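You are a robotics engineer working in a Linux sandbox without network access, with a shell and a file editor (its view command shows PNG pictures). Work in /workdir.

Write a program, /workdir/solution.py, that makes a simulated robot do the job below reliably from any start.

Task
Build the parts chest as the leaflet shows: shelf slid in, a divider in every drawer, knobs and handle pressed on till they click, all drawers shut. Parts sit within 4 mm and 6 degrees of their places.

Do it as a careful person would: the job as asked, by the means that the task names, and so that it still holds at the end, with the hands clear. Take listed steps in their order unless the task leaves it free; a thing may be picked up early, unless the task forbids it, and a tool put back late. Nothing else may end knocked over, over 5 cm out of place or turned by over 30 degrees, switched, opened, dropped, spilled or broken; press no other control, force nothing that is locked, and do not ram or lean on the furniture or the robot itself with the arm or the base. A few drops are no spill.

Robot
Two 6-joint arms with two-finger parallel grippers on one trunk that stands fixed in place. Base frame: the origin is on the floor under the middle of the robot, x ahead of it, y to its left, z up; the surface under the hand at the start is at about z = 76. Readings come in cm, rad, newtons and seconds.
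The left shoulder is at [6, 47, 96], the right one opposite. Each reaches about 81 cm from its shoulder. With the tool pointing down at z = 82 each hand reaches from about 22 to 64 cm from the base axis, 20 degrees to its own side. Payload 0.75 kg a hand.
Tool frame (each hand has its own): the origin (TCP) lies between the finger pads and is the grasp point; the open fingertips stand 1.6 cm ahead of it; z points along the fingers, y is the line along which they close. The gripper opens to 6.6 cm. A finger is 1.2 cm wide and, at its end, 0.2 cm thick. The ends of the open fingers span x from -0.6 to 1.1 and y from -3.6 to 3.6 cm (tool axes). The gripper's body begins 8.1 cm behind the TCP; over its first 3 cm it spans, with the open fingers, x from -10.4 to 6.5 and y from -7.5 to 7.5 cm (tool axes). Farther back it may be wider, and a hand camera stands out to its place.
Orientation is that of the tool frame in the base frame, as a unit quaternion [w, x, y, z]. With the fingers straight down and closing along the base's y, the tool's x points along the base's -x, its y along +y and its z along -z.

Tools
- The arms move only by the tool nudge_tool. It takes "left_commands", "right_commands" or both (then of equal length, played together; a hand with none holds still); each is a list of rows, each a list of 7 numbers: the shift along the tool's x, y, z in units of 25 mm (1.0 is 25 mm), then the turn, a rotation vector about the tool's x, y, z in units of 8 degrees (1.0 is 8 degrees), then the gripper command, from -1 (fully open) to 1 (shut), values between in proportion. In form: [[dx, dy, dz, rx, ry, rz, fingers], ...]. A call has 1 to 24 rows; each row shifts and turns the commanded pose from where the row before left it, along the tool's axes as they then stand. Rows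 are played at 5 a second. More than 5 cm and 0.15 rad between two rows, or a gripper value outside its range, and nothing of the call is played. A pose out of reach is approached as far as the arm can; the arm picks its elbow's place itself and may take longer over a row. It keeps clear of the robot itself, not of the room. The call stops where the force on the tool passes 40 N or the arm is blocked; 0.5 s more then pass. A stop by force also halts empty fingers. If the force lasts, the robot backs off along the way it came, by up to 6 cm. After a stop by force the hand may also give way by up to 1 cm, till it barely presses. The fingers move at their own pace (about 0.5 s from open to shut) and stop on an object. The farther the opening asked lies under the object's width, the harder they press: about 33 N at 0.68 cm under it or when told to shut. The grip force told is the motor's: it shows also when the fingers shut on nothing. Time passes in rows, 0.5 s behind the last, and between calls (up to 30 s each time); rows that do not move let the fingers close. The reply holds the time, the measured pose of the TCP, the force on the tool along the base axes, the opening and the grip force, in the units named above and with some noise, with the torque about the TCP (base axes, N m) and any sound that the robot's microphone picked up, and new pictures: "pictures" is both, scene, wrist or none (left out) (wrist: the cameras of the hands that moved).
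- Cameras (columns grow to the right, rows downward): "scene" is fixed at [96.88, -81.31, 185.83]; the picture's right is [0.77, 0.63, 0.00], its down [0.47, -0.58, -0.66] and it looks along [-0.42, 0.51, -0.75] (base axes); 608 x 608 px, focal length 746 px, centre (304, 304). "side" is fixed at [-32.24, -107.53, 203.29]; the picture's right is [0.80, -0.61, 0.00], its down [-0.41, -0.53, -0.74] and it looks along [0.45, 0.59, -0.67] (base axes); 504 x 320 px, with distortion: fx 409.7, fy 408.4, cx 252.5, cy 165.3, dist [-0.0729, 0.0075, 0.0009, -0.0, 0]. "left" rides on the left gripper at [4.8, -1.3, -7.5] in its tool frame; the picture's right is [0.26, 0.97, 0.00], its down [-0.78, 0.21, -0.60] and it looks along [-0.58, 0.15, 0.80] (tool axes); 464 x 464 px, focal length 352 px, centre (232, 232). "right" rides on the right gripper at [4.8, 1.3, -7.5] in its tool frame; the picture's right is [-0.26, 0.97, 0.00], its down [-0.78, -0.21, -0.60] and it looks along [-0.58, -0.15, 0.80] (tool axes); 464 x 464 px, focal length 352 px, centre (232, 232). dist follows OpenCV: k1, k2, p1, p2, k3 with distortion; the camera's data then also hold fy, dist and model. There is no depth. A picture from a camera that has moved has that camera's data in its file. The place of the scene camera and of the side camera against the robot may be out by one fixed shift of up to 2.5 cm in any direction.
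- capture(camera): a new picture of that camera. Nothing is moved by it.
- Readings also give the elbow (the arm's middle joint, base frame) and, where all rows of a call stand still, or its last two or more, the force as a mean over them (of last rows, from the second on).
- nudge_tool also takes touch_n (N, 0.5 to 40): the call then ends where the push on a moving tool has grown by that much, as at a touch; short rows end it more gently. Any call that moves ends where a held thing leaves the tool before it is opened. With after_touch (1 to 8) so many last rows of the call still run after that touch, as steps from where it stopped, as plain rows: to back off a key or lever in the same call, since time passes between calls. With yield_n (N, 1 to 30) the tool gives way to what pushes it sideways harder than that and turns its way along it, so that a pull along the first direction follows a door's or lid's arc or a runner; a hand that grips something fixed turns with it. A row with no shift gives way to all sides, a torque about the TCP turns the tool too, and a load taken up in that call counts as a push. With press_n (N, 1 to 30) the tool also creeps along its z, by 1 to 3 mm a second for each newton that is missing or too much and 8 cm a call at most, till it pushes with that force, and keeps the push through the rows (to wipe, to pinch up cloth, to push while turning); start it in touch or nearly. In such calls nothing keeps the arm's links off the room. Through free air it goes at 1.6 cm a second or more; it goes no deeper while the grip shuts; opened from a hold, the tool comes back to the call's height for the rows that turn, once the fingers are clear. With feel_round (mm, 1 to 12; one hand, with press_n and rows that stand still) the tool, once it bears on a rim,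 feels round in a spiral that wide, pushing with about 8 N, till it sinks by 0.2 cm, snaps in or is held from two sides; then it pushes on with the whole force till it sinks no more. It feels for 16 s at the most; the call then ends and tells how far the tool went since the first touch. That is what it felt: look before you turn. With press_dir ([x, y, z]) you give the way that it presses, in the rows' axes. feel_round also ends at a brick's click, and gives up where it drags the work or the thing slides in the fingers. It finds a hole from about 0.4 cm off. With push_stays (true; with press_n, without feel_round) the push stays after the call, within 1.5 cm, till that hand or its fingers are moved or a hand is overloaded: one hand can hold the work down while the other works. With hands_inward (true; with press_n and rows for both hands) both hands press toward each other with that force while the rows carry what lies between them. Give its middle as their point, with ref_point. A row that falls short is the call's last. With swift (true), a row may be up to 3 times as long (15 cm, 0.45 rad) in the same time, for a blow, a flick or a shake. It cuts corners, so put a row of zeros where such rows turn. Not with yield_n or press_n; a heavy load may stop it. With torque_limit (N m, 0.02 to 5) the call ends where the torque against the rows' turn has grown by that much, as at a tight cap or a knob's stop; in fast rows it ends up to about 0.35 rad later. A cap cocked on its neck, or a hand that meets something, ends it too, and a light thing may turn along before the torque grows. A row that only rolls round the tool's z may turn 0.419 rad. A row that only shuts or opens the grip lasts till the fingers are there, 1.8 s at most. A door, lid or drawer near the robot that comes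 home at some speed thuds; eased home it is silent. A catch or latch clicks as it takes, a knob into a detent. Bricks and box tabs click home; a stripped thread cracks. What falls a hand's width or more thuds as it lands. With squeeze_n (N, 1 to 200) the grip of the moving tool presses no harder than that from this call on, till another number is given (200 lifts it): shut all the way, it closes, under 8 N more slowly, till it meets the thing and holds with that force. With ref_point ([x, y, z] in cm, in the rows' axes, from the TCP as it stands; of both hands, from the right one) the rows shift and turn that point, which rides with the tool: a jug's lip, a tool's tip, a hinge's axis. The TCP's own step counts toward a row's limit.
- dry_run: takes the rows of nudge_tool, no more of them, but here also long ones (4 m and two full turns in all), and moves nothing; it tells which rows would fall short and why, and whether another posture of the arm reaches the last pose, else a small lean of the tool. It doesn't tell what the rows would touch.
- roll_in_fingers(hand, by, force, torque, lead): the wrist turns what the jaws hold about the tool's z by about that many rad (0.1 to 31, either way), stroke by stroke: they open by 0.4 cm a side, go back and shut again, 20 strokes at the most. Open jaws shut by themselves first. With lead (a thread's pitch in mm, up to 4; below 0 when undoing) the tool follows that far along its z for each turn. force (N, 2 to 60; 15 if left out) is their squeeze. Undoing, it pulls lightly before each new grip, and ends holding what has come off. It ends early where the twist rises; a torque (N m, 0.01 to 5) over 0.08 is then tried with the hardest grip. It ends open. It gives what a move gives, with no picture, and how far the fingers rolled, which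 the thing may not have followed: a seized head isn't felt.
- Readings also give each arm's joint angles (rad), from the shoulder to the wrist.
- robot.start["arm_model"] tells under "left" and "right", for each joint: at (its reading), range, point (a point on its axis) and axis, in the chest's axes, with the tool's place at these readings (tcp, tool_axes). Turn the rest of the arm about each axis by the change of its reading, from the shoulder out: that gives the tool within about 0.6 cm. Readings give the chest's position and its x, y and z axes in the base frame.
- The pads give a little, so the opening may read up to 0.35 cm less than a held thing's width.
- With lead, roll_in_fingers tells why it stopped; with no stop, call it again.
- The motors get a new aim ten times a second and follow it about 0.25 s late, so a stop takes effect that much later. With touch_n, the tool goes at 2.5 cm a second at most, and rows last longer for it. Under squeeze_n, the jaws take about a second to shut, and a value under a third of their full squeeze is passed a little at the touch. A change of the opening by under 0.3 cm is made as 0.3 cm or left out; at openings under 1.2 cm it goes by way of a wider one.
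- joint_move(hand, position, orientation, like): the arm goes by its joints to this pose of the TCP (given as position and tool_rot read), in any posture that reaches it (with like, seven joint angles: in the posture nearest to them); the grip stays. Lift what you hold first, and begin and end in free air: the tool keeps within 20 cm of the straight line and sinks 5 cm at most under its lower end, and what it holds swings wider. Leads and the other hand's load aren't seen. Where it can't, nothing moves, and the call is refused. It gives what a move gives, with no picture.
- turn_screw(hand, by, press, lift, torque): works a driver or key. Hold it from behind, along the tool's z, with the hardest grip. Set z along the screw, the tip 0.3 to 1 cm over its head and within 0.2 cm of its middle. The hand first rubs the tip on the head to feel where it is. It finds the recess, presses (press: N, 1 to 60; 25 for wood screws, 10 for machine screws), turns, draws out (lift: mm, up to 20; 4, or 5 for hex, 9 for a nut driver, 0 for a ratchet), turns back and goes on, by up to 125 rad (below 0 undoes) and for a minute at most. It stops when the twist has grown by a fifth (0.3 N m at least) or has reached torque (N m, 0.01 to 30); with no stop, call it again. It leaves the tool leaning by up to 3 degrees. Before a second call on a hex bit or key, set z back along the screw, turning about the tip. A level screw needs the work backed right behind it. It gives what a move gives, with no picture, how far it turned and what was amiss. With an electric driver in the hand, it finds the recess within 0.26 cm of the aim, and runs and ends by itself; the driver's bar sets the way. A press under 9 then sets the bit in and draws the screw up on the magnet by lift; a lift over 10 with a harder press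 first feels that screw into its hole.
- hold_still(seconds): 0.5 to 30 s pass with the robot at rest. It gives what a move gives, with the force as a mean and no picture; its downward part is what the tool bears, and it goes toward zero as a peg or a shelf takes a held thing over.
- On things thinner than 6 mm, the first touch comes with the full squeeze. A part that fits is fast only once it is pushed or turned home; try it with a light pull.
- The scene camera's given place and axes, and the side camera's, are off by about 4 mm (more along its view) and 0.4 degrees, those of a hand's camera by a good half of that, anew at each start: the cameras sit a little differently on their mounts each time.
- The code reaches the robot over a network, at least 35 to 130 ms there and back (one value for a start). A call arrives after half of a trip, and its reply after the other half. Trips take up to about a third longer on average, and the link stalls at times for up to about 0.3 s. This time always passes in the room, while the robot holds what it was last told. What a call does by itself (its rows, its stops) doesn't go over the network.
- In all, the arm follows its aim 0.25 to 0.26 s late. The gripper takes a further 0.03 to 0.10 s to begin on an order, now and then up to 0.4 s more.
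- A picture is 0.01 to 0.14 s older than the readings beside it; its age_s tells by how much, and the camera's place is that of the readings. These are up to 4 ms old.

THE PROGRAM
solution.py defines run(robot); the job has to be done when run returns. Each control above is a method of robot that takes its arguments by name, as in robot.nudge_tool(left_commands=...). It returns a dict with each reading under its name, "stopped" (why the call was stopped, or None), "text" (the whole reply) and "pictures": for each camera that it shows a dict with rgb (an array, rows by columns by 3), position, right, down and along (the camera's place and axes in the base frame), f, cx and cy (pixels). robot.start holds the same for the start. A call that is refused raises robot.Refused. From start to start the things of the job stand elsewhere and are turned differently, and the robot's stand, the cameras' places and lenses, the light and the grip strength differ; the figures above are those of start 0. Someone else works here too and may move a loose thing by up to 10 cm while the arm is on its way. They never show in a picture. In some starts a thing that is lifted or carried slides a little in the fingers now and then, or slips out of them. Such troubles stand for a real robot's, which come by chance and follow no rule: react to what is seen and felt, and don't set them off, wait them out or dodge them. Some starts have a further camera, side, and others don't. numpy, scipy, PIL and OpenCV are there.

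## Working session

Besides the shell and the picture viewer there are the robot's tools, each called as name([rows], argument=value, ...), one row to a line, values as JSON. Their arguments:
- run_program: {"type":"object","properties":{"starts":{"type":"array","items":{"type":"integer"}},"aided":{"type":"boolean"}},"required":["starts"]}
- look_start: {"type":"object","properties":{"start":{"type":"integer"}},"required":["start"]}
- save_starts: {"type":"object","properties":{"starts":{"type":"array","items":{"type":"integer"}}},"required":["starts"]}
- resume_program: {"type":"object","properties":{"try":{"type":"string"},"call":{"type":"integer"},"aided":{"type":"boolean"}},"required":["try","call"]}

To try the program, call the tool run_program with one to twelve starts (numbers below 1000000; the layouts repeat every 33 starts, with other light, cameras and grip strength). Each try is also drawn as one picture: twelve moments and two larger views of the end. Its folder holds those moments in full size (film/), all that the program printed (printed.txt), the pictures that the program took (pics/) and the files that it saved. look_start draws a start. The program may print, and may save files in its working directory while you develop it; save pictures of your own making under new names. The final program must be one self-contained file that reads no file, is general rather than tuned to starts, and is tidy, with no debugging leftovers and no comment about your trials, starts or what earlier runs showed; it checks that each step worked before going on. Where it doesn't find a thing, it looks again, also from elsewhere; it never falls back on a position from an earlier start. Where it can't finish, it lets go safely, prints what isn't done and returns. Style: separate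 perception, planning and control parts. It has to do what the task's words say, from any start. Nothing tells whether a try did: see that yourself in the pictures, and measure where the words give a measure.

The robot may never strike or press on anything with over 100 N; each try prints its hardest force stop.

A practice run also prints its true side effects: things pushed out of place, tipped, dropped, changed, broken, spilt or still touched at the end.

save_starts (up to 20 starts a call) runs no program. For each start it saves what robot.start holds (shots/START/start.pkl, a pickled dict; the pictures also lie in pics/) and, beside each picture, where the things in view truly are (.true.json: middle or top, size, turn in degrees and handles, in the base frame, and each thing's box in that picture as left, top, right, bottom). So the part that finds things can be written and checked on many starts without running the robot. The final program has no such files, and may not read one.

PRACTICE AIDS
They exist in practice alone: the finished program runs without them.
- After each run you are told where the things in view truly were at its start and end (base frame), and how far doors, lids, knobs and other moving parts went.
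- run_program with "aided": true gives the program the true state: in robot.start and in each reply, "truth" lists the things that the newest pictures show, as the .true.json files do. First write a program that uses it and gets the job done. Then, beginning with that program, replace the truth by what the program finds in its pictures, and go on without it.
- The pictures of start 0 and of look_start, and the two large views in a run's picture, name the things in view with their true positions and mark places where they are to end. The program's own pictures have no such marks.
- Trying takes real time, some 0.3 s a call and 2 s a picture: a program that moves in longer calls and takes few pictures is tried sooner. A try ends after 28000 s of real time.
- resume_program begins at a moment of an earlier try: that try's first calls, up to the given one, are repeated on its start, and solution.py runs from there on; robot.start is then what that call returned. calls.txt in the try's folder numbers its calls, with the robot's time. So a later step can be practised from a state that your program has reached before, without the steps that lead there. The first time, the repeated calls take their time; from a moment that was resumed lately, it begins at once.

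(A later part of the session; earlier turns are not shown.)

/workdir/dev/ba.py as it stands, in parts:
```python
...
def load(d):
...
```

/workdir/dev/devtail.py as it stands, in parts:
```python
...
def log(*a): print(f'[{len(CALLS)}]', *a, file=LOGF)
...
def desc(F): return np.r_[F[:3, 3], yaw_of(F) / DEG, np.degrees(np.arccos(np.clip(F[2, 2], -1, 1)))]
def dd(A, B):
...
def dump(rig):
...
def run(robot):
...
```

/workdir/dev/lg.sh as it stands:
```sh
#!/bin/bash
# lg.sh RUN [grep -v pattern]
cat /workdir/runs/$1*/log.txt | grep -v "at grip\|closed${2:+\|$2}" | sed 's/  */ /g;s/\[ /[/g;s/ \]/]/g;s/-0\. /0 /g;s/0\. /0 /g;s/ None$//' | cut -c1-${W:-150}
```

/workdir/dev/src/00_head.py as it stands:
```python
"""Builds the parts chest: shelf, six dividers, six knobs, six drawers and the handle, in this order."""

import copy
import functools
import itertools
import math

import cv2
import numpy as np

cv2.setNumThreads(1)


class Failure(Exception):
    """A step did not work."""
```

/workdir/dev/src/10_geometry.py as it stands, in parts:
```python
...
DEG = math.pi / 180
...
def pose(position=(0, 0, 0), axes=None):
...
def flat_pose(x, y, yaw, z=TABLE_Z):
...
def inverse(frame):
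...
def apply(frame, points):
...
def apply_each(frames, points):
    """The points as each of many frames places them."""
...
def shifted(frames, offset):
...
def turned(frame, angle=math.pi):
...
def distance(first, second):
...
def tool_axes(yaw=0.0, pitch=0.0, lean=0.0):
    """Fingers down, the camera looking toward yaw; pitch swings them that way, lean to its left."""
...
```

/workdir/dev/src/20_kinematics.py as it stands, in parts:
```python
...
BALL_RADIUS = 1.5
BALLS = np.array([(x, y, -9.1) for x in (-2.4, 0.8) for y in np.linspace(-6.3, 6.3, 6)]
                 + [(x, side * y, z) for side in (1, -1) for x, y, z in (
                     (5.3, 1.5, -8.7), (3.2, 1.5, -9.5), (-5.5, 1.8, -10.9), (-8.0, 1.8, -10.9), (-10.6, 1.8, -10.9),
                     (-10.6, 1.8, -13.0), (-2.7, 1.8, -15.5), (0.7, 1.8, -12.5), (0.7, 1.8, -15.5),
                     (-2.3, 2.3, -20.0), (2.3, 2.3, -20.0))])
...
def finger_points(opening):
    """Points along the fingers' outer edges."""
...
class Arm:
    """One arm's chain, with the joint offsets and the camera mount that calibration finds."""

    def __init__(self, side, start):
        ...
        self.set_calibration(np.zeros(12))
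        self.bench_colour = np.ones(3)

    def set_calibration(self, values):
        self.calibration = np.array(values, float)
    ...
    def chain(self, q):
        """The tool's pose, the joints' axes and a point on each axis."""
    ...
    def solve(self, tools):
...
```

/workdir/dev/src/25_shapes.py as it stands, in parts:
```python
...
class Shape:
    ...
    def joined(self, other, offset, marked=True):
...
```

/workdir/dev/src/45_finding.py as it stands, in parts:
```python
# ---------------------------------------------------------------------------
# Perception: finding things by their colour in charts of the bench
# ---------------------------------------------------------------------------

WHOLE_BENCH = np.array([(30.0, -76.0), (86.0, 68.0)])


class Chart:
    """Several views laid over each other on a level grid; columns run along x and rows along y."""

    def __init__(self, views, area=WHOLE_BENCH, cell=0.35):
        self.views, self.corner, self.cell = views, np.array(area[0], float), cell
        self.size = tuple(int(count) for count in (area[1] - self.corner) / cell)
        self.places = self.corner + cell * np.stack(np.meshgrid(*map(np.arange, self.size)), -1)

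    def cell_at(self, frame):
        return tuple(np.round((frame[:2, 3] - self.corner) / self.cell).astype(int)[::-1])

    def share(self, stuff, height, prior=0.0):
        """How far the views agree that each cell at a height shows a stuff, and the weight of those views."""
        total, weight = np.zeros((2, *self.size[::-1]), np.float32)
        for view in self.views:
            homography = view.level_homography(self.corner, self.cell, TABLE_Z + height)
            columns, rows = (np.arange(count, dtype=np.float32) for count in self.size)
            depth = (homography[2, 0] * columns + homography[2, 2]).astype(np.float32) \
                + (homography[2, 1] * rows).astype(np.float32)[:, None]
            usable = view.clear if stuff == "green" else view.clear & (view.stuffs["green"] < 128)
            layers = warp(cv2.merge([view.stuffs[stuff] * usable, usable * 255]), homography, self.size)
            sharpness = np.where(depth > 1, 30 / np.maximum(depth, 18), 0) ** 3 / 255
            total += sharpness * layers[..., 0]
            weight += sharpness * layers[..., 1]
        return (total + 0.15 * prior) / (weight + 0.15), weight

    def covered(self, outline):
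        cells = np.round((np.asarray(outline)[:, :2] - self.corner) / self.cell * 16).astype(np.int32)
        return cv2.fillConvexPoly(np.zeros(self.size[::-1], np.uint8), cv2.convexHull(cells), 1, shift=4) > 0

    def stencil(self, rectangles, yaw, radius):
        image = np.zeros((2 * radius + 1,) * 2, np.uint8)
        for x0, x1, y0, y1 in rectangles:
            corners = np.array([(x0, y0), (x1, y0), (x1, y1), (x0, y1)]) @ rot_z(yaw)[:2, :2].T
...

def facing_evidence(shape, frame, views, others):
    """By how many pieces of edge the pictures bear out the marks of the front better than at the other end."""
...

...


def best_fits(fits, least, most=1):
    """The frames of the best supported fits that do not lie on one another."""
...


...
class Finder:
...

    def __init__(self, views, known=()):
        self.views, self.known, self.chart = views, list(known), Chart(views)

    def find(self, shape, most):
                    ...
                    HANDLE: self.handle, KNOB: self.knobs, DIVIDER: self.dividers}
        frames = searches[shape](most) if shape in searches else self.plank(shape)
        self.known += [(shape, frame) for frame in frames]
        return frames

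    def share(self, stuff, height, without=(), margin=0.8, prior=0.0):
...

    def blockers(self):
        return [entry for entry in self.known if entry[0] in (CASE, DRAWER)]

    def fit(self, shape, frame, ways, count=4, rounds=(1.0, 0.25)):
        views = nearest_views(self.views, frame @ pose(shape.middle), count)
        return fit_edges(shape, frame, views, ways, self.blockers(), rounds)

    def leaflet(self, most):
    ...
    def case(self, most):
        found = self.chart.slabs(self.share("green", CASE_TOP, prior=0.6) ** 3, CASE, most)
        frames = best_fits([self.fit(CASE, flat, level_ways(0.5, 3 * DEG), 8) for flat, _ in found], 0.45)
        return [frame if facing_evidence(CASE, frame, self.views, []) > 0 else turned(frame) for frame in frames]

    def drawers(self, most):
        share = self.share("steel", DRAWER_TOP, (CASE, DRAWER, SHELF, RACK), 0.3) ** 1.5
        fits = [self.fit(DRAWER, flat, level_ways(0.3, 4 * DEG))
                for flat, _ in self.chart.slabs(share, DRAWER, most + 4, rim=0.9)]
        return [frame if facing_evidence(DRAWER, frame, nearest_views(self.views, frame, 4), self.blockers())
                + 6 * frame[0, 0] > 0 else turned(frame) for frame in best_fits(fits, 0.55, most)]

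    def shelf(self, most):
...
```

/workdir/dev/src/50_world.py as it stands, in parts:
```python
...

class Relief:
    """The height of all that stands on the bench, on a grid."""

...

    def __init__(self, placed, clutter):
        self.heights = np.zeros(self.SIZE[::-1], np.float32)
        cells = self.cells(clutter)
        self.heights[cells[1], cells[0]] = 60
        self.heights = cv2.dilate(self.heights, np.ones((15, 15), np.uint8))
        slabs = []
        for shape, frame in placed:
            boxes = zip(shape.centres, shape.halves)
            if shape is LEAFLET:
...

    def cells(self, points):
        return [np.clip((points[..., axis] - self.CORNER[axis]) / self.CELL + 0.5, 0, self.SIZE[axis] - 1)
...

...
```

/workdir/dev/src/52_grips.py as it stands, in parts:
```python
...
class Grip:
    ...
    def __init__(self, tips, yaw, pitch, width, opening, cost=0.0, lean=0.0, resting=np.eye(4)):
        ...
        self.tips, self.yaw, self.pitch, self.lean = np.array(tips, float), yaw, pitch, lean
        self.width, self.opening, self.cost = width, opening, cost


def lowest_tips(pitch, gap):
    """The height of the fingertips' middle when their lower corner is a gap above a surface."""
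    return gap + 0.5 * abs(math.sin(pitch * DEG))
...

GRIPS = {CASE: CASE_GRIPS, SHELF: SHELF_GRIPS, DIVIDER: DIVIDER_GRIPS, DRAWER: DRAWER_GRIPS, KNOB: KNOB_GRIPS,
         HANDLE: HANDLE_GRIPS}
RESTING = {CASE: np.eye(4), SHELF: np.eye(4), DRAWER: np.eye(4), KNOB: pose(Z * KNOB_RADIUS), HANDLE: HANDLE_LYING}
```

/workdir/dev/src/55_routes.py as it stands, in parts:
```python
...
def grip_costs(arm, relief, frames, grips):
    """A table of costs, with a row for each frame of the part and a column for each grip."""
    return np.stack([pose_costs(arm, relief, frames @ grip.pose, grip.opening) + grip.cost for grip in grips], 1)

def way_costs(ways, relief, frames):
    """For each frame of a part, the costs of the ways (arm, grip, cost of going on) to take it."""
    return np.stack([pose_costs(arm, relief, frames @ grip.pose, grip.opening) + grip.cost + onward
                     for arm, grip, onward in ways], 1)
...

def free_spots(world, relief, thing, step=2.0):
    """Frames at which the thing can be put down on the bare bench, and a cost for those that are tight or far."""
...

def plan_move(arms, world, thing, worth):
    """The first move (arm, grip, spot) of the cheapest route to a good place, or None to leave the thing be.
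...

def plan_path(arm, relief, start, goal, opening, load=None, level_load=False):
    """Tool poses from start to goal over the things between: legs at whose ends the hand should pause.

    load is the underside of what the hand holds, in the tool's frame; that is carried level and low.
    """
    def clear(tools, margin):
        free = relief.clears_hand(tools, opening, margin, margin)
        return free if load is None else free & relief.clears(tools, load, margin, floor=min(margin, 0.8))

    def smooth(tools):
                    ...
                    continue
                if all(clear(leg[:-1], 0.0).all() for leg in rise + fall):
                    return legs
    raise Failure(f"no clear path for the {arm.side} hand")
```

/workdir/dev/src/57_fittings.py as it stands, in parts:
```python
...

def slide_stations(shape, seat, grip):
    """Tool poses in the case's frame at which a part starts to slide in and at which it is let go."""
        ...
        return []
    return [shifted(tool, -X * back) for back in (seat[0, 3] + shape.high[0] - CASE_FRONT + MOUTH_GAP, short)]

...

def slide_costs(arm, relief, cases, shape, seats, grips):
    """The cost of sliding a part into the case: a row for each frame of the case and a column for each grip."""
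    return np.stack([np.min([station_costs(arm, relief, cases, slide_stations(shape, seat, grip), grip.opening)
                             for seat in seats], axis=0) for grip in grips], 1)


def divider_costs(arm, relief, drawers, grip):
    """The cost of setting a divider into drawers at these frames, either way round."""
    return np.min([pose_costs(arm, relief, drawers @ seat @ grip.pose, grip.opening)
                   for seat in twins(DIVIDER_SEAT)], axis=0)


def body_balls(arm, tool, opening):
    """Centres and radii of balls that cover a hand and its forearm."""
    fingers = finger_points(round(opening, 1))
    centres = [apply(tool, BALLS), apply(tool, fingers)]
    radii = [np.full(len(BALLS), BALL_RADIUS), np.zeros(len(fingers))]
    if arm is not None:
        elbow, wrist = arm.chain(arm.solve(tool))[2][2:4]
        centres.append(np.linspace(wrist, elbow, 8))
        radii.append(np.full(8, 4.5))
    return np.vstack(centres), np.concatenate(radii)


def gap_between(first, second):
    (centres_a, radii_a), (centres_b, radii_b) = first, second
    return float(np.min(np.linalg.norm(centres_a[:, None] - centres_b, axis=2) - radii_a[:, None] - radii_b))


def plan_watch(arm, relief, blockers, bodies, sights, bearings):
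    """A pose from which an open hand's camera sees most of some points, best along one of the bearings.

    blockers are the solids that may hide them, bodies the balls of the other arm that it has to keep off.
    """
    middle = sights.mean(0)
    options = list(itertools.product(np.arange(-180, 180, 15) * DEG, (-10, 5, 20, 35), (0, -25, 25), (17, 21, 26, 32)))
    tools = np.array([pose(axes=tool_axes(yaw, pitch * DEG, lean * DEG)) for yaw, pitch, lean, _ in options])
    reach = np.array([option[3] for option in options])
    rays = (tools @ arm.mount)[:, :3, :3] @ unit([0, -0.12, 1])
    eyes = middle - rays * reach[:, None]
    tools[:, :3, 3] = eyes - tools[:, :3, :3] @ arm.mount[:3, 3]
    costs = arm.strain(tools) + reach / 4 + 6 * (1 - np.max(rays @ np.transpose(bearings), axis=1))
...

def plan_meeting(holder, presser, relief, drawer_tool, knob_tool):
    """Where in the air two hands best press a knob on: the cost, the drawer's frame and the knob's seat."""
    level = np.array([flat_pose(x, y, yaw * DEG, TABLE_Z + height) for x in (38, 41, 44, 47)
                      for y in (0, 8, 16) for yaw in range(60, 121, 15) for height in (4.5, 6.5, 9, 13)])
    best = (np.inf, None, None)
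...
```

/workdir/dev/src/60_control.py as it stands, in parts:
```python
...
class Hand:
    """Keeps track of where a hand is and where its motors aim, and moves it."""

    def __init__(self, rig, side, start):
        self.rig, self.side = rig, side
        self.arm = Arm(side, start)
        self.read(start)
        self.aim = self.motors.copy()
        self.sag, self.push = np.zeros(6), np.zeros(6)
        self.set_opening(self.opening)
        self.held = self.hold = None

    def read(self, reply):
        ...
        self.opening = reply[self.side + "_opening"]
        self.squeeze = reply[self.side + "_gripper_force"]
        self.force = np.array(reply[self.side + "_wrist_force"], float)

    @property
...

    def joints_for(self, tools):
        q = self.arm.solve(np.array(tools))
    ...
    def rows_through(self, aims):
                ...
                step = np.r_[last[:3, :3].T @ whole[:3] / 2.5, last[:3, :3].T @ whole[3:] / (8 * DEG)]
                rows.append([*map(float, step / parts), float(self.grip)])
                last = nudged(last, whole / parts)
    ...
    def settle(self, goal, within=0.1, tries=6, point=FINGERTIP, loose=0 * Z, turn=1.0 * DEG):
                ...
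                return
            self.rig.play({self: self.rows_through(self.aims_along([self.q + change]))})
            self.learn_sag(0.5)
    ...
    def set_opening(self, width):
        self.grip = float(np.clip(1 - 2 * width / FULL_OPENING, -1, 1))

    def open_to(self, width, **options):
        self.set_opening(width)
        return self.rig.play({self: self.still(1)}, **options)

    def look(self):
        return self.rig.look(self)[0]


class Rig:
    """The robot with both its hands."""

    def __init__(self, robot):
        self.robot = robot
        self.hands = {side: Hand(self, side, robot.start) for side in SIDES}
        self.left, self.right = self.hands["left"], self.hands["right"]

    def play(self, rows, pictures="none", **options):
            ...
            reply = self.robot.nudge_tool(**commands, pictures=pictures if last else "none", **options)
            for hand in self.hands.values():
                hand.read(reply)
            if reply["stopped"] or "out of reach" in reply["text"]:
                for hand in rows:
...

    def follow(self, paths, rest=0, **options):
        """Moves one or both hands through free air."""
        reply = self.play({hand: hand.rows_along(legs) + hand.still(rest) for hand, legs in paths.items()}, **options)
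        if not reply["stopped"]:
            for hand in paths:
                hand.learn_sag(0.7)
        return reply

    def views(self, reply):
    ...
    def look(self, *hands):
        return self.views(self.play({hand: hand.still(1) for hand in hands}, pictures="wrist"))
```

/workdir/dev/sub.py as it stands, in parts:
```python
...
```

```bash
cd /workdir/dev; grep -h "closed" ../runs/01[4-9]*/log.txt | sed 's/.*open/open/' | cut -c1-22 | sort | uniq -c | sort -k3 -n | awk '{printf "%s:%s ", $3,$1}'; echo; python3 - <<'E'
from sub import sub
import re
f='src/45_finding.py'
s=open(f).read()
a=s.index('def facing_evidence'); b=s.index('def best_fits')
s=s[:a]+'''def facing_evidence(thing, frame, views, others):
    """By how many pieces of edge the pictures bear out the marks of the front better than at the other end."""
    marks, chance = (CASE_MARKS, 0.68) if thing.shape is CASE else (DRAWER_MARKS, 0.4)
    for part in thing.parts(DIVIDER) + thing.parts(KNOB):
        marks = marks.joined(part.shape, part.frame[:3, 3])

    def evidence(candidate):
        support, count = edge_support(marks, candidate, views, thing.placed(candidate) + others)
        return (support - chance) * count
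    return evidence(frame) - evidence(turned(frame))


'''+s[b:]
open(f,'w').write(s)
sub(f,'''    def __init__(self, views, known=()):
        self.views, self.known, self.chart = views, list(known), Chart(views)
''','''    def __init__(self, views, world):
        self.views, self.world, self.chart = views, world, Chart(views)

    @property
    def known(self):
        return self.world.placed()
''')
sub(f,'''        frames = searches[shape](most) if shape in searches else self.plank(shape)
        self.known += [(shape, frame) for frame in frames]
        return frames
''','''        return searches[shape](most) if shape in searches else self.plank(shape)
''')
sub(f,'''    def blockers(self):
        return [entry for entry in self.known if entry[0] in (CASE, DRAWER)]

    def fit(self, shape, frame, ways, count=4, rounds=(1.0, 0.25)):
        views = nearest_views(self.views, frame @ pose(shape.middle), count)
        return fit_edges(shape, frame, views, ways, self.blockers(), rounds)
''','''    def blockers(self, frame):
        return [entry for entry in self.known if entry[0] in (CASE, DRAWER) and distance(entry[1], frame) > 1.5]

    def fit(self, shape, frame, ways, count=4, rounds=(1.0, 0.25)):
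        views = nearest_views(self.views, frame @ pose(shape.middle), count)
        return fit_edges(shape, frame, views, ways, self.blockers(frame), rounds)

    def faced(self, thing, frame, habit):
        """The frame, turned round if its front shows at the other end; habit favours the way the thing faced."""
        views = self.views if thing.shape is CASE else nearest_views(self.views, frame, 4)
        evidence = facing_evidence(thing, frame, views, self.blockers(frame))
        return frame if evidence + habit * frame[:3, 0] @ thing.frame[:3, 0] > 0 else turned(frame)
''')
sub(f,'''        frames = best_fits([self.fit(CASE, flat, level_ways(0.5, 3 * DEG), 8) for flat, _ in found], 0.45)
        return [frame if facing_evidence(CASE, frame, self.views, []) > 0 else turned(frame) for frame in frames]
''','''        return best_fits([self.fit(CASE, flat, level_ways(0.5, 3 * DEG), 8) for flat, _ in found], 0.45)
''')
sub(f,'''        fits = [self.fit(DRAWER, flat, level_ways(0.3, 4 * DEG))
                for flat, _ in self.chart.slabs(share, DRAWER, most + 4, rim=0.9)]
        return [frame if facing_evidence(DRAWER, frame, nearest_views(self.views, frame, 4), self.blockers())
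                + 6 * frame[0, 0] > 0 else turned(frame) for frame in best_fits(fits, 0.55, most)]
''','''        return best_fits([self.fit(DRAWER, flat, level_ways(0.3, 4 * DEG))
                          for flat, _ in self.chart.slabs(share, DRAWER, most + 4, rim=0.9)], 0.55, most)
''')
s=open('src/50_world.py').read()
a=s.index('class Relief')
open('src/50_relief.py','w').write('''# ---------------------------------------------------------------------------
# Planning: what is in the way
# ---------------------------------------------------------------------------


'''+s[a:])
import os; os.remove('src/50_world.py')
sub('src/50_relief.py','''    def __init__(self, placed, clutter):
        self.heights = np.zeros(self.SIZE[::-1], np.float32)
        cells = self.cells(clutter)
        self.heights[cells[1], cells[0]] = 60
        self.heights = cv2.dilate(self.heights, np.ones((15, 15), np.uint8))
        slabs = []
        for shape, frame in placed:
''','''    def __init__(self, world, *without):
        self.heights = np.maximum(self.patches(world.clutter, 60, 15), self.patches(world.blind, 2 * KNOB_RADIUS, 3))
        slabs = []
        for shape, frame in world.placed(*without):
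''')
sub('src/50_relief.py','''    def cells(self, points):''','''    def patches(self, places, height, size):
        heights = np.zeros(self.SIZE[::-1], np.float32)
        heights[tuple(self.cells(places)[::-1])] = height
        return cv2.dilate(heights, np.ones((size, size), np.uint8))

    def cells(self, points):''')
open('src/47_stock.py','w').write('''# ---------------------------------------------------------------------------
# Perception: keeping stock of what stands where
# ---------------------------------------------------------------------------

STOCK = {LEAFLET: 1, CASE: 1, LONG_STRIP: 1, RACK: 1, SHORT_STRIP: 1, REST: 1,
         DIVIDER: 6, DRAWER: 6, SHELF: 1, KNOB: 6, HANDLE: 1}
PARTS = (CASE, SHELF, DIVIDER, KNOB, DRAWER, HANDLE)


class Thing:
    """A loose thing or a part of one. The frames of its fitted parts are told in its own."""

    def __init__(self, shape):
        self.shape, self.frame, self.fitted = shape, np.eye(4), []
        self.seat, self.home = None, False

    def placed(self, frame=None):
        frame = self.frame if frame is None else frame
        return [(self.shape, frame)] + [entry for part in self.fitted for entry in part.placed(frame @ part.frame)]

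    @property
    def look(self):
        """The shape that it shows. Drawers have too much play in their bays to serve as marks of the case."""
        whole = self.shape
        for part in self.fitted:
            whole = whole.joined(part.look, part.frame[:3, 3], part.home and part.shape not in (DRAWER, HANDLE))
        return whole

    def parts(self, shape):
        return [part for part in self.fitted if part.shape is shape]

    @property
    def underside(self):
        return np.vstack([apply(seat, shape.underside) for shape, seat in self.placed(np.eye(4))
                          if shape is self.shape or shape is KNOB])


class World:
    """The things on the bench and in the hands, and those that have gone from their last known places."""

    def __init__(self):
        self.things, self.lost = [], []
        self.edge, self.clutter, self.blind = None, np.zeros((0, 2)), np.zeros((0, 2))

    def all(self, shape):
        return [thing for thing in self.things if thing.shape is shape]

    def placed(self, *without):
        return [entry for thing in self.things if thing not in without for entry in thing.placed()]

    def lacking(self, shape):
        entries = self.placed() + [entry for thing in self.lost for entry in thing.placed()[1:]]
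        return STOCK[shape] - sum(entry[0] is shape for entry in entries)

    def lose(self, thing):
        if thing in self.things:
            self.things.remove(thing)
            self.lost.append(thing)

    def regain(self, thing):
        self.lost.remove(thing)
        self.things.append(thing)

    def nearest_lost(self, shape, frame):
        """The distance to the nearest lost thing of a shape, and that thing."""
        return min(((distance(thing.frame, frame), thing) for thing in self.lost if thing.shape is shape),
                   key=lambda entry: entry[0], default=(math.inf, None))

    def fit(self, part, target, seat, short=0 * Z):
        self.things.remove(part)
        part.seat, part.frame, part.home = seat, shifted(seat, short), not np.any(short)
        target.fitted.append(part)

    def unfit(self, part, target):
        target.fitted.remove(part)
        part.frame = target.frame @ part.frame
        self.lost.append(part)


def confirm_things(world, finder, held):
    """Sharpens the poses of the things that the views bear out, and loses those that they deny."""
    for thing in [thing for thing in world.things if thing not in held]:
        frame, support, count = finder.fit(thing.look, thing.frame, level_ways(0.2, 2 * DEG))
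        log("confirm", thing.shape.name, dd(thing.frame, frame), round(support, 2), count)
        if count >= 12 and support < 0.55:
            world.lose(thing)
        elif count >= 12:
            thing.frame = finder.faced(thing, frame, 6) if thing.shape in (CASE, DRAWER) and not thing.fitted else frame


def search_things(world, finder, shape):
    """Finds those that are lacking of a shape; each is taken for the lost one that was nearest."""
    frames = finder.find(shape, world.lacking(shape))
    for frame in sorted(frames, key=lambda found: world.nearest_lost(shape, found)[0]):
        known = world.nearest_lost(shape, frame)[1]
        thing = known or Thing(shape)
        if shape in (CASE, DRAWER):
            frame = finder.faced(thing, frame, 6 if known or shape is DRAWER else 0)
        log("found", shape.name, desc(frame), known and dd(known.frame, frame))
        thing.frame = frame
        if known:
            world.lost.remove(known)
        world.things.append(thing)


def take_stock(world, views, held=()):
    finder = Finder(views, world)
    confirm_things(world, finder, held)
    for shape in STOCK:
        if world.lacking(shape) > 0:
            search_things(world, finder, shape)
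        for thing in [thing for thing in world.lost if thing.shape is shape and shape not in PARTS]:
            world.regain(thing)
    if not held:
        world.edge = world.edge or finder.bench_edge()
        world.clutter = finder.clutter(world.edge)
        world.blind = finder.blind_spots() if any(map(world.lacking, PARTS)) else np.zeros((0, 2))
''')
E
sed -i 's/world\.relief(\([^)]\)/Relief(world, \1/' src/55_routes.py; grep -n "relief(" src/5*
```

```text
0.08:1 0.08:1 0.08:1 0.08:1 0.08:1 0.08:2 0.08:2 0.08:2 0.08:2 0.09:1 0.09:1 0.09:1 0.09:1 0.09:1 0.09:1 0.09:2 0.09:2 0.09:2 0.09:2 0.1:1 0.1:1 0.1:1 0.1:1 0.1:1 0.1:2 0.1:2 0.1:2 0.1:2 0.1:2 0.11:1 0.11:1 0.26:1 0.54:1 0.55:1 0.56:1 0.63:1 0.72:1 0.74:1 0.75:1 0.75:1 0.76:1 0.76:1 0.76:1 0.76:1 0.76:1 0.76:1 0.78:1 1.03:1 1.04:1 1.31:1 1.31:1 1.32:1 1.32:1 1.48:1 1.52:1 1.52:1 1.52:1 1.52:1 1.53:1 1.53:1 1.53:1 1.53:1 1.53:1 1.53:2 1.53:2 1.54:1 1.54:1 1.54:1 1.54:1 1.54:1 1.54:1 1.54:1 1.54:1 1.54:2 1.54:2 1.54:2 1.54:2 1.54:3 1.55:1 1.55:1 1.55:1 1.55:1 1.55:2 1.55:2 1.56:1 1.56:1 2.89:1 5.08:1 5.08:1 5.08:1 5.08:3 5.09:1 5.09:1 5.09:1 5.09:1 5.09:1 5.09:1 5.09:1 5.09:1 5.09:2 5.09:2 5.09:2 5.09:2 5.09:2 5.09:4 5.09:4 5.09:5 5.1:1 5.1:1 5.1:1 5.1:1 5.1:1 5.1:1 5.1:1 5.1:1 5.1:1 5.1:1 5.1:1 5.1:2 5.1:2 
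```

```bash
cd /workdir/dev; cat > /tmp/x.py <<'E'
import pickle,glob,re,collections
for d in glob.glob('/workdir/runs/018*/dump.pkl')+glob.glob('/workdir/runs/016*/dump.pkl'):
    C=collections.Counter()
    for n,kw,r in pickle.load(open(d,'rb'))['calls']:
        for s in('left','right'):
            if r[s+'_opening']<.3: C[(s[0],r[s+'_opening'],round(r[s+'_gripper_force']/5)*5)]+=1
    print(sorted(C.items()))
E
python3 /tmp/x.py; W=130 ./lg.sh 018_start4 'sighting\|trust\|steer' | sed -n '1,200p' | awk 'NR<=75' | cut -c1-125
```

```text
[(('l', 0.0, 20), 1), (('l', 0.0, 25), 7), (('r', 0.0, 25), 7), (('r', 0.08, 30), 2), (('r', 0.08, 35), 18), (('r', 0.1, 30), 2), (('r', 0.1, 35), 17), (('r', 0.11, 35), 1)]
[(('l', 0.0, 20), 1), (('r', 0.0, 25), 8), (('r', 0.09, 30), 6), (('r', 0.09, 35), 39)]
[(('l', 0.0, 20), 1), (('r', 0.0, 25), 7), (('r', 0.09, 30), 2), (('r', 0.09, 35), 17), (('r', 0.12, 35), 2)]
[20] calibration (0.06012709062178406, 2376)
[22] ===== fit_shelf
[22] TAKE case left [0 4. 10.07] 300 20 0.0
[23] measure case [57.61 9.16 75.87 -2.11 0.38] [-0.07 -0.15 -0.09 -0.37 0.04 -0.46] 0.88 73
[29] hold case [0.07 0.3 -0.14 2.17 0.79 2.66] 0.76 58 1.29
[29] PUT case [55.55 6. 76. 15. 0.]
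[30] hold case [-0.39 0.88 -0.33 5.08 3.53 3.79] 0.81 54 1.27
[34] TAKE shelf right [-2.7 -2.79 0.48] 0 25 0
[36] measure shelf [69. -23.9 77.19 2.01 7.79] [-0.03 0 0.13 -0.29 0.81 -0.04] 0.93 48
[43] hold shelf [0.59 0.02 -0.03 0.13 -0.2 0.27] 0.89 27 0.1
[44] WATCH [-14.95 16.87 18.48]
[46] SIGHT shelf lead [-10.16 0.41 1.52] rot [-0.18 -1.67 -0.35] ERR [0.1 -0.02 0.08]
[54] SIGHT shelf lead [-9.64 0.06 0.35] rot [-0.08 -0.32 0.04] ERR [0.04 0.07 0.11]
[58] SIGHT shelf lead [-8.11 0.1 0.21] rot [0.15 0.94 -0.11] ERR [-0.06 0.15 0.06]
[58] ENTERED 0.59 of 0.9 [0 0.1 -0.19]
[61] SIGHT shelf lead [-1.9 -0.08 -0.06] rot [-0.34 0.7 -0.06] ERR [-0.04 0.07 -0.13]
[61] SLID [-1.9 -0.08 -0.06] -2.1939474412740476
[67] push [0.77 0.05 -0.58 -0.11 0.1 -0.15] []
[68] push [0.26 0.07 -0.1 0.1 -0.1 0.12] []
[69] push [0.02 0.12 0.11 0.13 -0.03 0.08] []
[71] measure case [55.89 6. 75.95 15.56 0.06] [0.08 0 0 -0.15 -0.28 -0.32] 0.97 107
[71] HOME [-0.06 -0.1 0.1 0 0 0.] 0.9270535111427307 58 [0.02 -0.12 0.02]
[71] ===== fit_divider
[71] TAKE drawer left [-2.6 0 1.4] 0 25 0.0
[73] measure drawer [41.9 23.18 76.04 23.01 0.14] [0.01 -0.07 0.04 -0.03 0.14 -0.64] 0.96 73
[78] hold drawer [0.07 -0.02 -0.05 -0.5 0.11 0.18] 0.92 73 5.09
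[78] PUT drawer [47.55 -4. 76. -30 0.]
[79] hold drawer [-0.12 -0.05 0.01 -1.34 0.92 0.01] 0.89 73 5.09
[83] TAKE divider right [0 0 2.1] -90 15 0.0
[85] measure divider [50.25 -31.22 76.78 83.86 0.07] [-0.02 0.21 -0.02 -0.02 0.06 0.59] 0.85 30
[93] hold divider [0.17 -0.11 0.09 1.5 -2.58 -0.22] 0.8 16 0.08
[94] WATCH [-24.11 -1.43 12.63]
[96] SIGHT divider lead [0.17 0.37 5.09] rot [1. -2.87 0.72] ERR [0 0.22 0.]
[96] FACING [9.7 7.3]
[97] SIGHT divider lead [0.19 0.39 5.05] rot [1.05 -3.45 0.69] ERR [0.01 0.24 -0.03]
[101] SIGHT divider lead [0.02 -0.12 4.12] rot [-0.77 -0.29 -0.85] ERR [-0.01 0.05 -0.06]
[109] SIGHT divider lead [0.06 0.04 2.3] rot [-0.42 0.05 -0.14] ERR [0.05 -0.02 -0.08]
[109] ENTERED 1.18 of 1.3 [0.06 0.04 0.]
[111] SIGHT divider lead [-0.07 -0.16 0.29] rot [0.04 -0.01 -0.27] ERR [-0.08 -0.23 0.11]
[111] DOWN [-0.07 -0.16 0.29]
[114] measure drawer [48.04 -3.92 76.03 -29.32 0.74] [-0.01 -0.07 -0.14 0.51 -0.07 -0.17] 0.92 80
[114] DIVIDER (0.7856736183166504, 20) [0.01 0.07 0.08]
[114] TAKE drawer left [-2.6 0 1.4] 0 25 0.0
[116] measure drawer [47.98 -3.86 76.17 -29. 0.67] [-0.08 0.02 0.14 -0.09 0.15 0.32] 0.8 107
[122] hold drawer [0.14 -0.03 0.13 -1.22 -0.34 0.1] 0.82 94 5.09
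[122] PUT drawer [41.55 20 76. -150 0.]
[124] hold drawer [0.02 -0.15 -0.06 -1.14 0.19 -1.41] 0.87 94 5.09
[128] ===== fit_knob
[128] MEET 4.156351075567198 [38. 0 80.5 60 22.5] [0 0 0 45. 0 0.]
[128] TAKE knob right [-0.7 0 -0.41] 0 22 0.0
[131] measure knob [39.63 -6.74 76.8 -10.62 0.02] [-0.03 0.02 0 -0.01 0.01 1.28] 1.0 38
[136] hold knob [0.04 0.01 0.17 0.09 0.33 0.1] 0.96 32 1.54
[137] TAKE drawer left [2.6 0 1.4] 180 42 0.0
[138] measure drawer [41.58 20.02 75.98 -149.1 0.07] [-0.12 0.09 -0.02 -0.07 -0.01 1.01] 0.9 89
[144] hold drawer [-0.04 0.01 -0.01 -0.01 -0.71 0.31] 0.86 81 5.09
[147] hold drawer [-0.08 0.08 -0.03 0.21 0.51 -0.5] 0.79 81 5.09
[149] SIGHT knob lead [-4.04 -0.01 0.15] rot [-0.59 -0.45 -0.33] ERR [0.14 -0.06 -0.11]
[157] SIGHT knob lead [-2.27 -0.11 0.12] rot [-0.33 0.15 -0.13] ERR [0.2 -0.02 -0.07]
[163] SIGHT knob lead [-1.5 -0.11 0.14] rot [0.02 0.12 -0.29] ERR [0.17 0 -0.05]
[169] SIGHT knob lead [-0.31 -0.02 -0.06] rot [-0.25 0.23 -0.2] ERR [0.19 -0.01 0.03]
[169] ENTERED 0.49 of 0.6 [0 -0.02 -0.06]
[170] PUSH 5 [0.02 0.01 -0.09] [-6.3 -8.3 1.5] [-3.1 6.8 2.] []
[171] PUSH 10 [0.08 0.04 -0.1] [-9.3 -10.1 0.7] [1.3 8.7 1.8] []
[172] PUSH 15 [0.12 0.05 -0.12] [-8.2 -13.3 -0.6] [9.4 10.1 1.7] ['heard: snap']
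[173] PUSH 20 [0.24 0.08 -0.13] [-10.6 -16.3 -1.4] [4.6 18.4 2.2] []
[174] PUSH 26 [0.12 0.06 -0.1] [-1.2 -0.7 0.5] [-2.1 2.2 -0.1] ['stopped in row 3 (left hand): the arm was blocked; the comma
[175] PUSH 32 [0.14 0.05 -0.11] [-3. -3.3 -0.3] [-3. 1.5 0.8] ['stopped in row 3 (left hand): the arm was blocked; the comman
[176] PUSH 0 [0.13 0.06 -0.11] [2.3 1.4 1.2] [-2.5 2.5 -0.2] []
[177] SIGHT knob lead [0.07 -0.01 -0.1] rot [0.17 -1.27 -0.12] ERR [0.12 0.02 0.03]
[178] PUSH -4 [0.04 -0.01 -0.09] [1.5 3. 0.1] [-5.5 -1.2 -0.8] []
[179] PUSH 0 [0.07 0 -0.1] [0.5 0.2 0.5] [1.9 0.2 0.] []
[183] PUT drawer [41.55 20 76. -150 0.]
[185] hold drawer [0.12 -0.06 -0.06 -0.28 -1.06 0.26] 0.85 81 5.09
[189] ===== fit_drawer
[189] TAKE case left [0 4. 10.07] 300 20 0.0
```

```bash
cd /workdir/dev; python3 - <<'E'
from sub import sub
sub('src/00_head.py','import copy\n','import collections\nimport copy\n')
sub('src/20_kinematics.py','''        self.bench_colour = np.ones(3)
''','''        self.bench_colour = np.ones(3)
        self.setbacks = collections.Counter()
''')
sub('src/20_kinematics.py','''    """One arm's chain, with the joint offsets and the camera mount that calibration finds."""''','''    """One arm's chain, what calibration finds about it, and how often each grip has failed with it."""''')
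f='src/52_grips.py'
sub(f,'''        self.width, self.opening, self.cost = width, opening, cost
''','''        self.width, self.opening, self.cost = width, opening, cost

    def price(self, arm):
        return self.cost + 1.5 * arm.setbacks[self]
''')
sub(f,'''RESTING = {CASE: np.eye(4), SHELF: np.eye(4), DRAWER: np.eye(4), KNOB: pose(Z * KNOB_RADIUS), HANDLE: HANDLE_LYING}''',
'''STANCES = {KNOB: [pose(Z * KNOB_RADIUS)], HANDLE: [HANDLE_LYING, HANDLE_STANDING]}

# Where the shut fingertips bear on a part to push it home
PUSHES = {SHELF: [Grip((-4.7, y, -0.4), 0, pitch, 0, 0, abs(pitch - 36) / 10) for y in (-RIB_Y, RIB_Y) for pitch in (36, 45)],
          DRAWER: [Grip((-DRAWER_END - KNOB_LENGTH - 0.4, 0, 1.5), 0, pitch, 0, 0, abs(pitch - 36) / 10)
                   for pitch in (36, 45)],
          HANDLE: [Grip(Z * BAR_Z - WIRE_RADIUS * tool_axes(yaw * DEG, pitch * DEG)[:, 2], yaw, pitch, 0, 0,
                        abs(pitch) / 8 + abs(lean) / 15, lean)
                   for yaw in (0, 180) for pitch in (-10, 0, 10, 20) for lean in (0, -20, 20)]}''')
sub(f,'GRIPS = {CASE: CASE_GRIPS, SHELF: SHELF_GRIPS, DIVIDER: DIVIDER_GRIPS, DRAWER: DRAWER_GRIPS, KNOB: KNOB_GRIPS,\n         HANDLE: HANDLE_GRIPS}','GRIPS = {CASE: CASE_GRIPS, SHELF: SHELF_GRIPS, DIVIDER: DIVIDER_GRIPS, DRAWER: DRAWER_GRIPS, KNOB: KNOB_GRIPS,\n         HANDLE: HANDLE_GRIPS + BAR_GRIPS}')
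f='src/55_routes.py'
sub(f,"grip.opening) + grip.cost for grip in grips], 1)","grip.opening) + grip.price(arm) for grip in grips], 1)")
sub(f,"+ grip.cost + onward","+ grip.price(arm) + onward")
s=open(f).read()
a=s.index('def free_spots'); b=s.index('def plan_move')
s=s[:a]+'''def before_case(case, points):
    """Which points lie in the space before the case's front, where parts are slid in."""
    local = apply(inverse(case), points)
    return (local[..., 0] < 0) & (local[..., 0] > -21) & (np.abs(local[..., 1]) < 12.5)


def free_spots(world, relief, thing, step=2.0):
    """Frames at which the thing can be put down on the bare bench, and a cost for the tight, far or hindering ones."""
    stance = max(STANCES.get(thing.shape, [np.eye(4)]), key=lambda frame: frame[2, :3] @ thing.frame[2, :3])
    places = np.stack(np.meshgrid(np.arange(world.edge + 3, 68, step), np.arange(-62, 62, step)), -1).reshape(-1, 2)
    places = np.c_[places, np.zeros(len(places))]
    places = places[relief.under(places, 1.0) == 0]
    frames = np.vstack([shifted(np.tile(flat_pose(0, 0, yaw * DEG) @ stance, (len(places), 1, 1)), places)
                        for yaw in range(0, 360, 15 if thing.shape is CASE else 30)])
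    points = apply_each(frames, thing.underside)
    free = (points[..., 0].min(1) > world.edge + 1.0) & (relief.under(points, 0.8).max(1) == 0)
    frames, points = frames[free], points[free]
    costs = (2.5 * (relief.under(points, 2.0).max(1) > 0) + 1.0 * (points[..., 0].min(1) < world.edge + 3)
             + np.linalg.norm(frames[:, :3, 3] - thing.frame[:3, 3], axis=1) / 12)
    for case in world.all(CASE):
        if case is not thing:
            costs += 4.0 * before_case(case.frame, points).any(1)
    return frames, costs


'''+s[b:]
open(f,'w').write(s)
sub(f,'''def plan_path(arm, relief, start, goal, opening, load=None, level_load=False):
    """Tool poses from start to goal over the things between: legs at whose ends the hand should pause.

    load is the underside of what the hand holds, in the tool's frame; that is carried level and low.
    """
    def clear(tools, margin):
        free = relief.clears_hand(tools, opening, margin, margin)
        return free if load is None else free & relief.clears(tools, load, margin, floor=min(margin, 0.8))
''','''def body_balls(arm, tool, opening):
    """Centres and radii of balls that cover a hand and, if its arm is given, the forearm."""
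    fingers = finger_points(round(opening, 1))
    centres = [apply(tool, BALLS), apply(tool, fingers)]
    radii = [np.full(len(BALLS), BALL_RADIUS), np.zeros(len(fingers))]
    if arm is not None:
        elbow, wrist = arm.chain(arm.solve(tool))[2][2:4]
        centres.append(np.linspace(wrist, elbow, 8))
        radii.append(np.full(8, 4.5))
    return np.vstack(centres), np.concatenate(radii)


def gap_between(first, second):
    (centres_a, radii_a), (centres_b, radii_b) = first, second
    return float(np.nanmin(np.linalg.norm(centres_a[:, None] - centres_b, axis=2) - radii_a[:, None] - radii_b))


def plan_path(arm, relief, other, start, goal, opening, load=None, level_load=False):
    """Tool poses from start to goal over the things between: legs at whose ends the hand should pause.

    other are the balls of the other arm. load is the underside of what the hand holds, in the tool's frame.
    """
    def clear(tools, margin):
        free = relief.clears_hand(tools, opening, margin, margin)
        return free if load is None else free & relief.clears(tools, load, margin, floor=min(margin, 0.8))

    def gap(tools):
        return min(gap_between(body_balls(arm, tool, opening), other) for tool in tools)
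''')
sub(f,'''                if all(clear(leg[:-1], 0.0).all() for leg in rise + fall):
                    return legs''','''                if (all(clear(leg[:-1], 0.0).all() for leg in rise + fall)
                        and gap(np.vstack(legs)) > min(3.0, gap([start, goal]) - 0.5)):
                    return legs''')
f='src/57_fittings.py'
s=open(f).read()
a=s.index('def body_balls'); b=s.index('def plan_watch')
s=s[:a]+s[b:]
open(f,'w').write(s)
sub(f,'''def slide_costs(arm, relief, cases, shape, seats, grips):
    """The cost of sliding a part into the case: a row for each frame of the case and a column for each grip."""
    return np.stack([np.min([station_costs(arm, relief, cases, slide_stations(shape, seat, grip), grip.opening)
                             for seat in seats], axis=0) for grip in grips], 1)
''','''def slide_costs(arm, relief, cases, shape, seats, grips):
    """The cost of sliding a part into the case: a row for each frame of the case and a column for each grip."""
    costs = np.stack([np.min([station_costs(arm, relief, cases, slide_stations(shape, seat, grip), grip.opening)
                              for seat in seats], axis=0) for grip in grips], 1)
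    reached = np.flatnonzero(costs.min(1) < np.inf)
    waiting = shifted(seats[0], -X * (mouth_depth(shape, seats[0]) + 2 * MOUTH_GAP) + 0.7 * Z)
    costs[reached[~relief.clears(cases[reached] @ waiting, shape.underside, 0.6)]] = np.inf
    return costs


def handle_costs(arm, relief, cases, grip):
    """The cost of setting the handle on cases at these frames: a column for each way round."""
    return np.stack([station_costs(arm, relief, cases, [shifted(seat @ grip.pose, Z * z) for z in (0.3, 3)], grip.opening)
                     for seat in twins(HANDLE_SEAT)], 1)
''')
sub(f,'''def slide_stations(shape, seat, grip):''','''def mouth_depth(shape, seat):
    """How far a part slides from where its back meets the case's front to its seat."""
    return seat[0, 3] + shape.high[0] - CASE_FRONT


def slide_stations(shape, seat, grip):''')
sub(f,"(seat[0, 3] + shape.high[0] - CASE_FRONT + MOUTH_GAP, short)]","(mouth_depth(shape, seat) + MOUTH_GAP, short)]")
sub(f,"for x in (38, 41, 44, 47)\n","for x in edge + np.array([6, 9, 12, 15])\n")
sub(f,"def plan_meeting(holder, presser, relief, drawer_tool, knob_tool):","def plan_meeting(holder, presser, relief, edge, drawer_tool, knob_tool):")
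f='src/60_control.py'
s=open(f).read()
s=s.replace('self.grip = float','self.fingers = float').replace('float(self.grip)','self.fingers')
open(f,'w').write(s)
sub(f,'''    """Keeps track of where a hand is and where its motors aim, and moves it."""
''','''    """Keeps track of where a hand is and where its motors aim, and moves it.

    held is the thing in it, hold that thing's frame in the tool's, and refuge the pose in free air that it came from.
    """
''')
sub(f,"        self.held = self.hold = None\n","        self.held = self.hold = self.grip = self.refuge = None\n")
sub(f,"        self.sag, self.push = np.zeros(6), np.zeros(6)\n","        self.sag, self.push, self.lead = np.zeros((3, 6))\n")
sub(f,'''        self.squeeze = reply[self.side + "_gripper_force"]
        self.force = np.array(reply[self.side + "_wrist_force"], float)
''','''        self.force = np.array(reply[self.side + "_wrist_force"], float)
''')
sub(f,'''    def joints_for(self, tools):''','''    @property
    def width(self):
        """The opening that the fingers have or are about to get."""
        return max(self.opening, (1 - self.fingers) / 2 * FULL_OPENING)

    @property
    def body(self):
        return body_balls(self.arm, self.tool, self.width)

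    def feels_thing(self):
        return max(0.03, self.grip.width - 0.45) < self.opening < self.grip.width + 0.25

    def joints_for(self, tools):''')
sub(f,'''            self.rig.play({self: self.rows_through(self.aims_along([self.q + change]))})''','''            self.rig.run({self: self.rows_through(self.aims_along([self.q + change]))})''')
sub(f,'''        return self.rig.play({self: self.still(1)}, **options)

    def look(self):
        return self.rig.look(self)[0]
''','''        return self.rig.play({self: self.still(1)}, **options)

    def release(self):
        opening = self.grip.opening
        self.held = self.hold = self.grip = None
        self.open_to(opening)

    def look(self):
        return self.rig.look(self)[0]

    def move_and_look(self, goal, step=2.0):
        return self.rig.views(self.move(goal, step, rest=1, pictures="wrist"))[0]
''')
sub(f,'''    def follow(self, paths, rest=0, **options):
        """Moves one or both hands through free air."""
        reply = self.play({hand: hand.rows_along(legs) + hand.still(rest) for hand, legs in paths.items()}, **options)
        if not reply["stopped"]:
            for hand in paths:
                hand.learn_sag(0.7)
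        return reply
''','''    def run(self, rows, **options):
        """Plays rows that nothing should stop."""
        reply = self.play(rows, **options)
        if reply["stopped"]:
            raise Failure(reply["stopped"])
        return reply

    def follow(self, paths, rest=0, **options):
        """Moves one or both hands along legs of tool poses."""
        reply = self.run({hand: hand.rows_along(legs) + hand.still(rest) for hand, legs in paths.items()}, **options)
        for hand in paths:
            hand.learn_sag(0.7)
        return reply
''')
sub(f,'''        return self.views(self.play({hand: hand.still(1) for hand in hands}, pictures="wrist"))''','''        return self.views(self.run({hand: hand.still(1) for hand in hands}, pictures="wrist"))''')
sub(f,'''            for hand in self.hands.values():
                hand.read(reply)
''','''            self.clicks += "snap" in reply["text"]
            for hand in self.hands.values():
                hand.read(reply)
''')
sub(f,'''        self.robot = robot
''','''        self.robot, self.clicks = robot, 0
''')
sub(f,'''    """The robot with both its hands."""''','''    """The robot with both its hands, and the count of the clicks that it has heard."""''')
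E
python3 - <<'E'
import pickle,glob
print(sorted({round(pickle.load(open(f,'rb'))[1],1) for f in glob.glob('/workdir/runs/*/world.pkl')}))
E
```

```text
[33.5, 33.9, 34.2, 34.6, 34.9, 35.2, 35.6, 39.1, 43.6]
```

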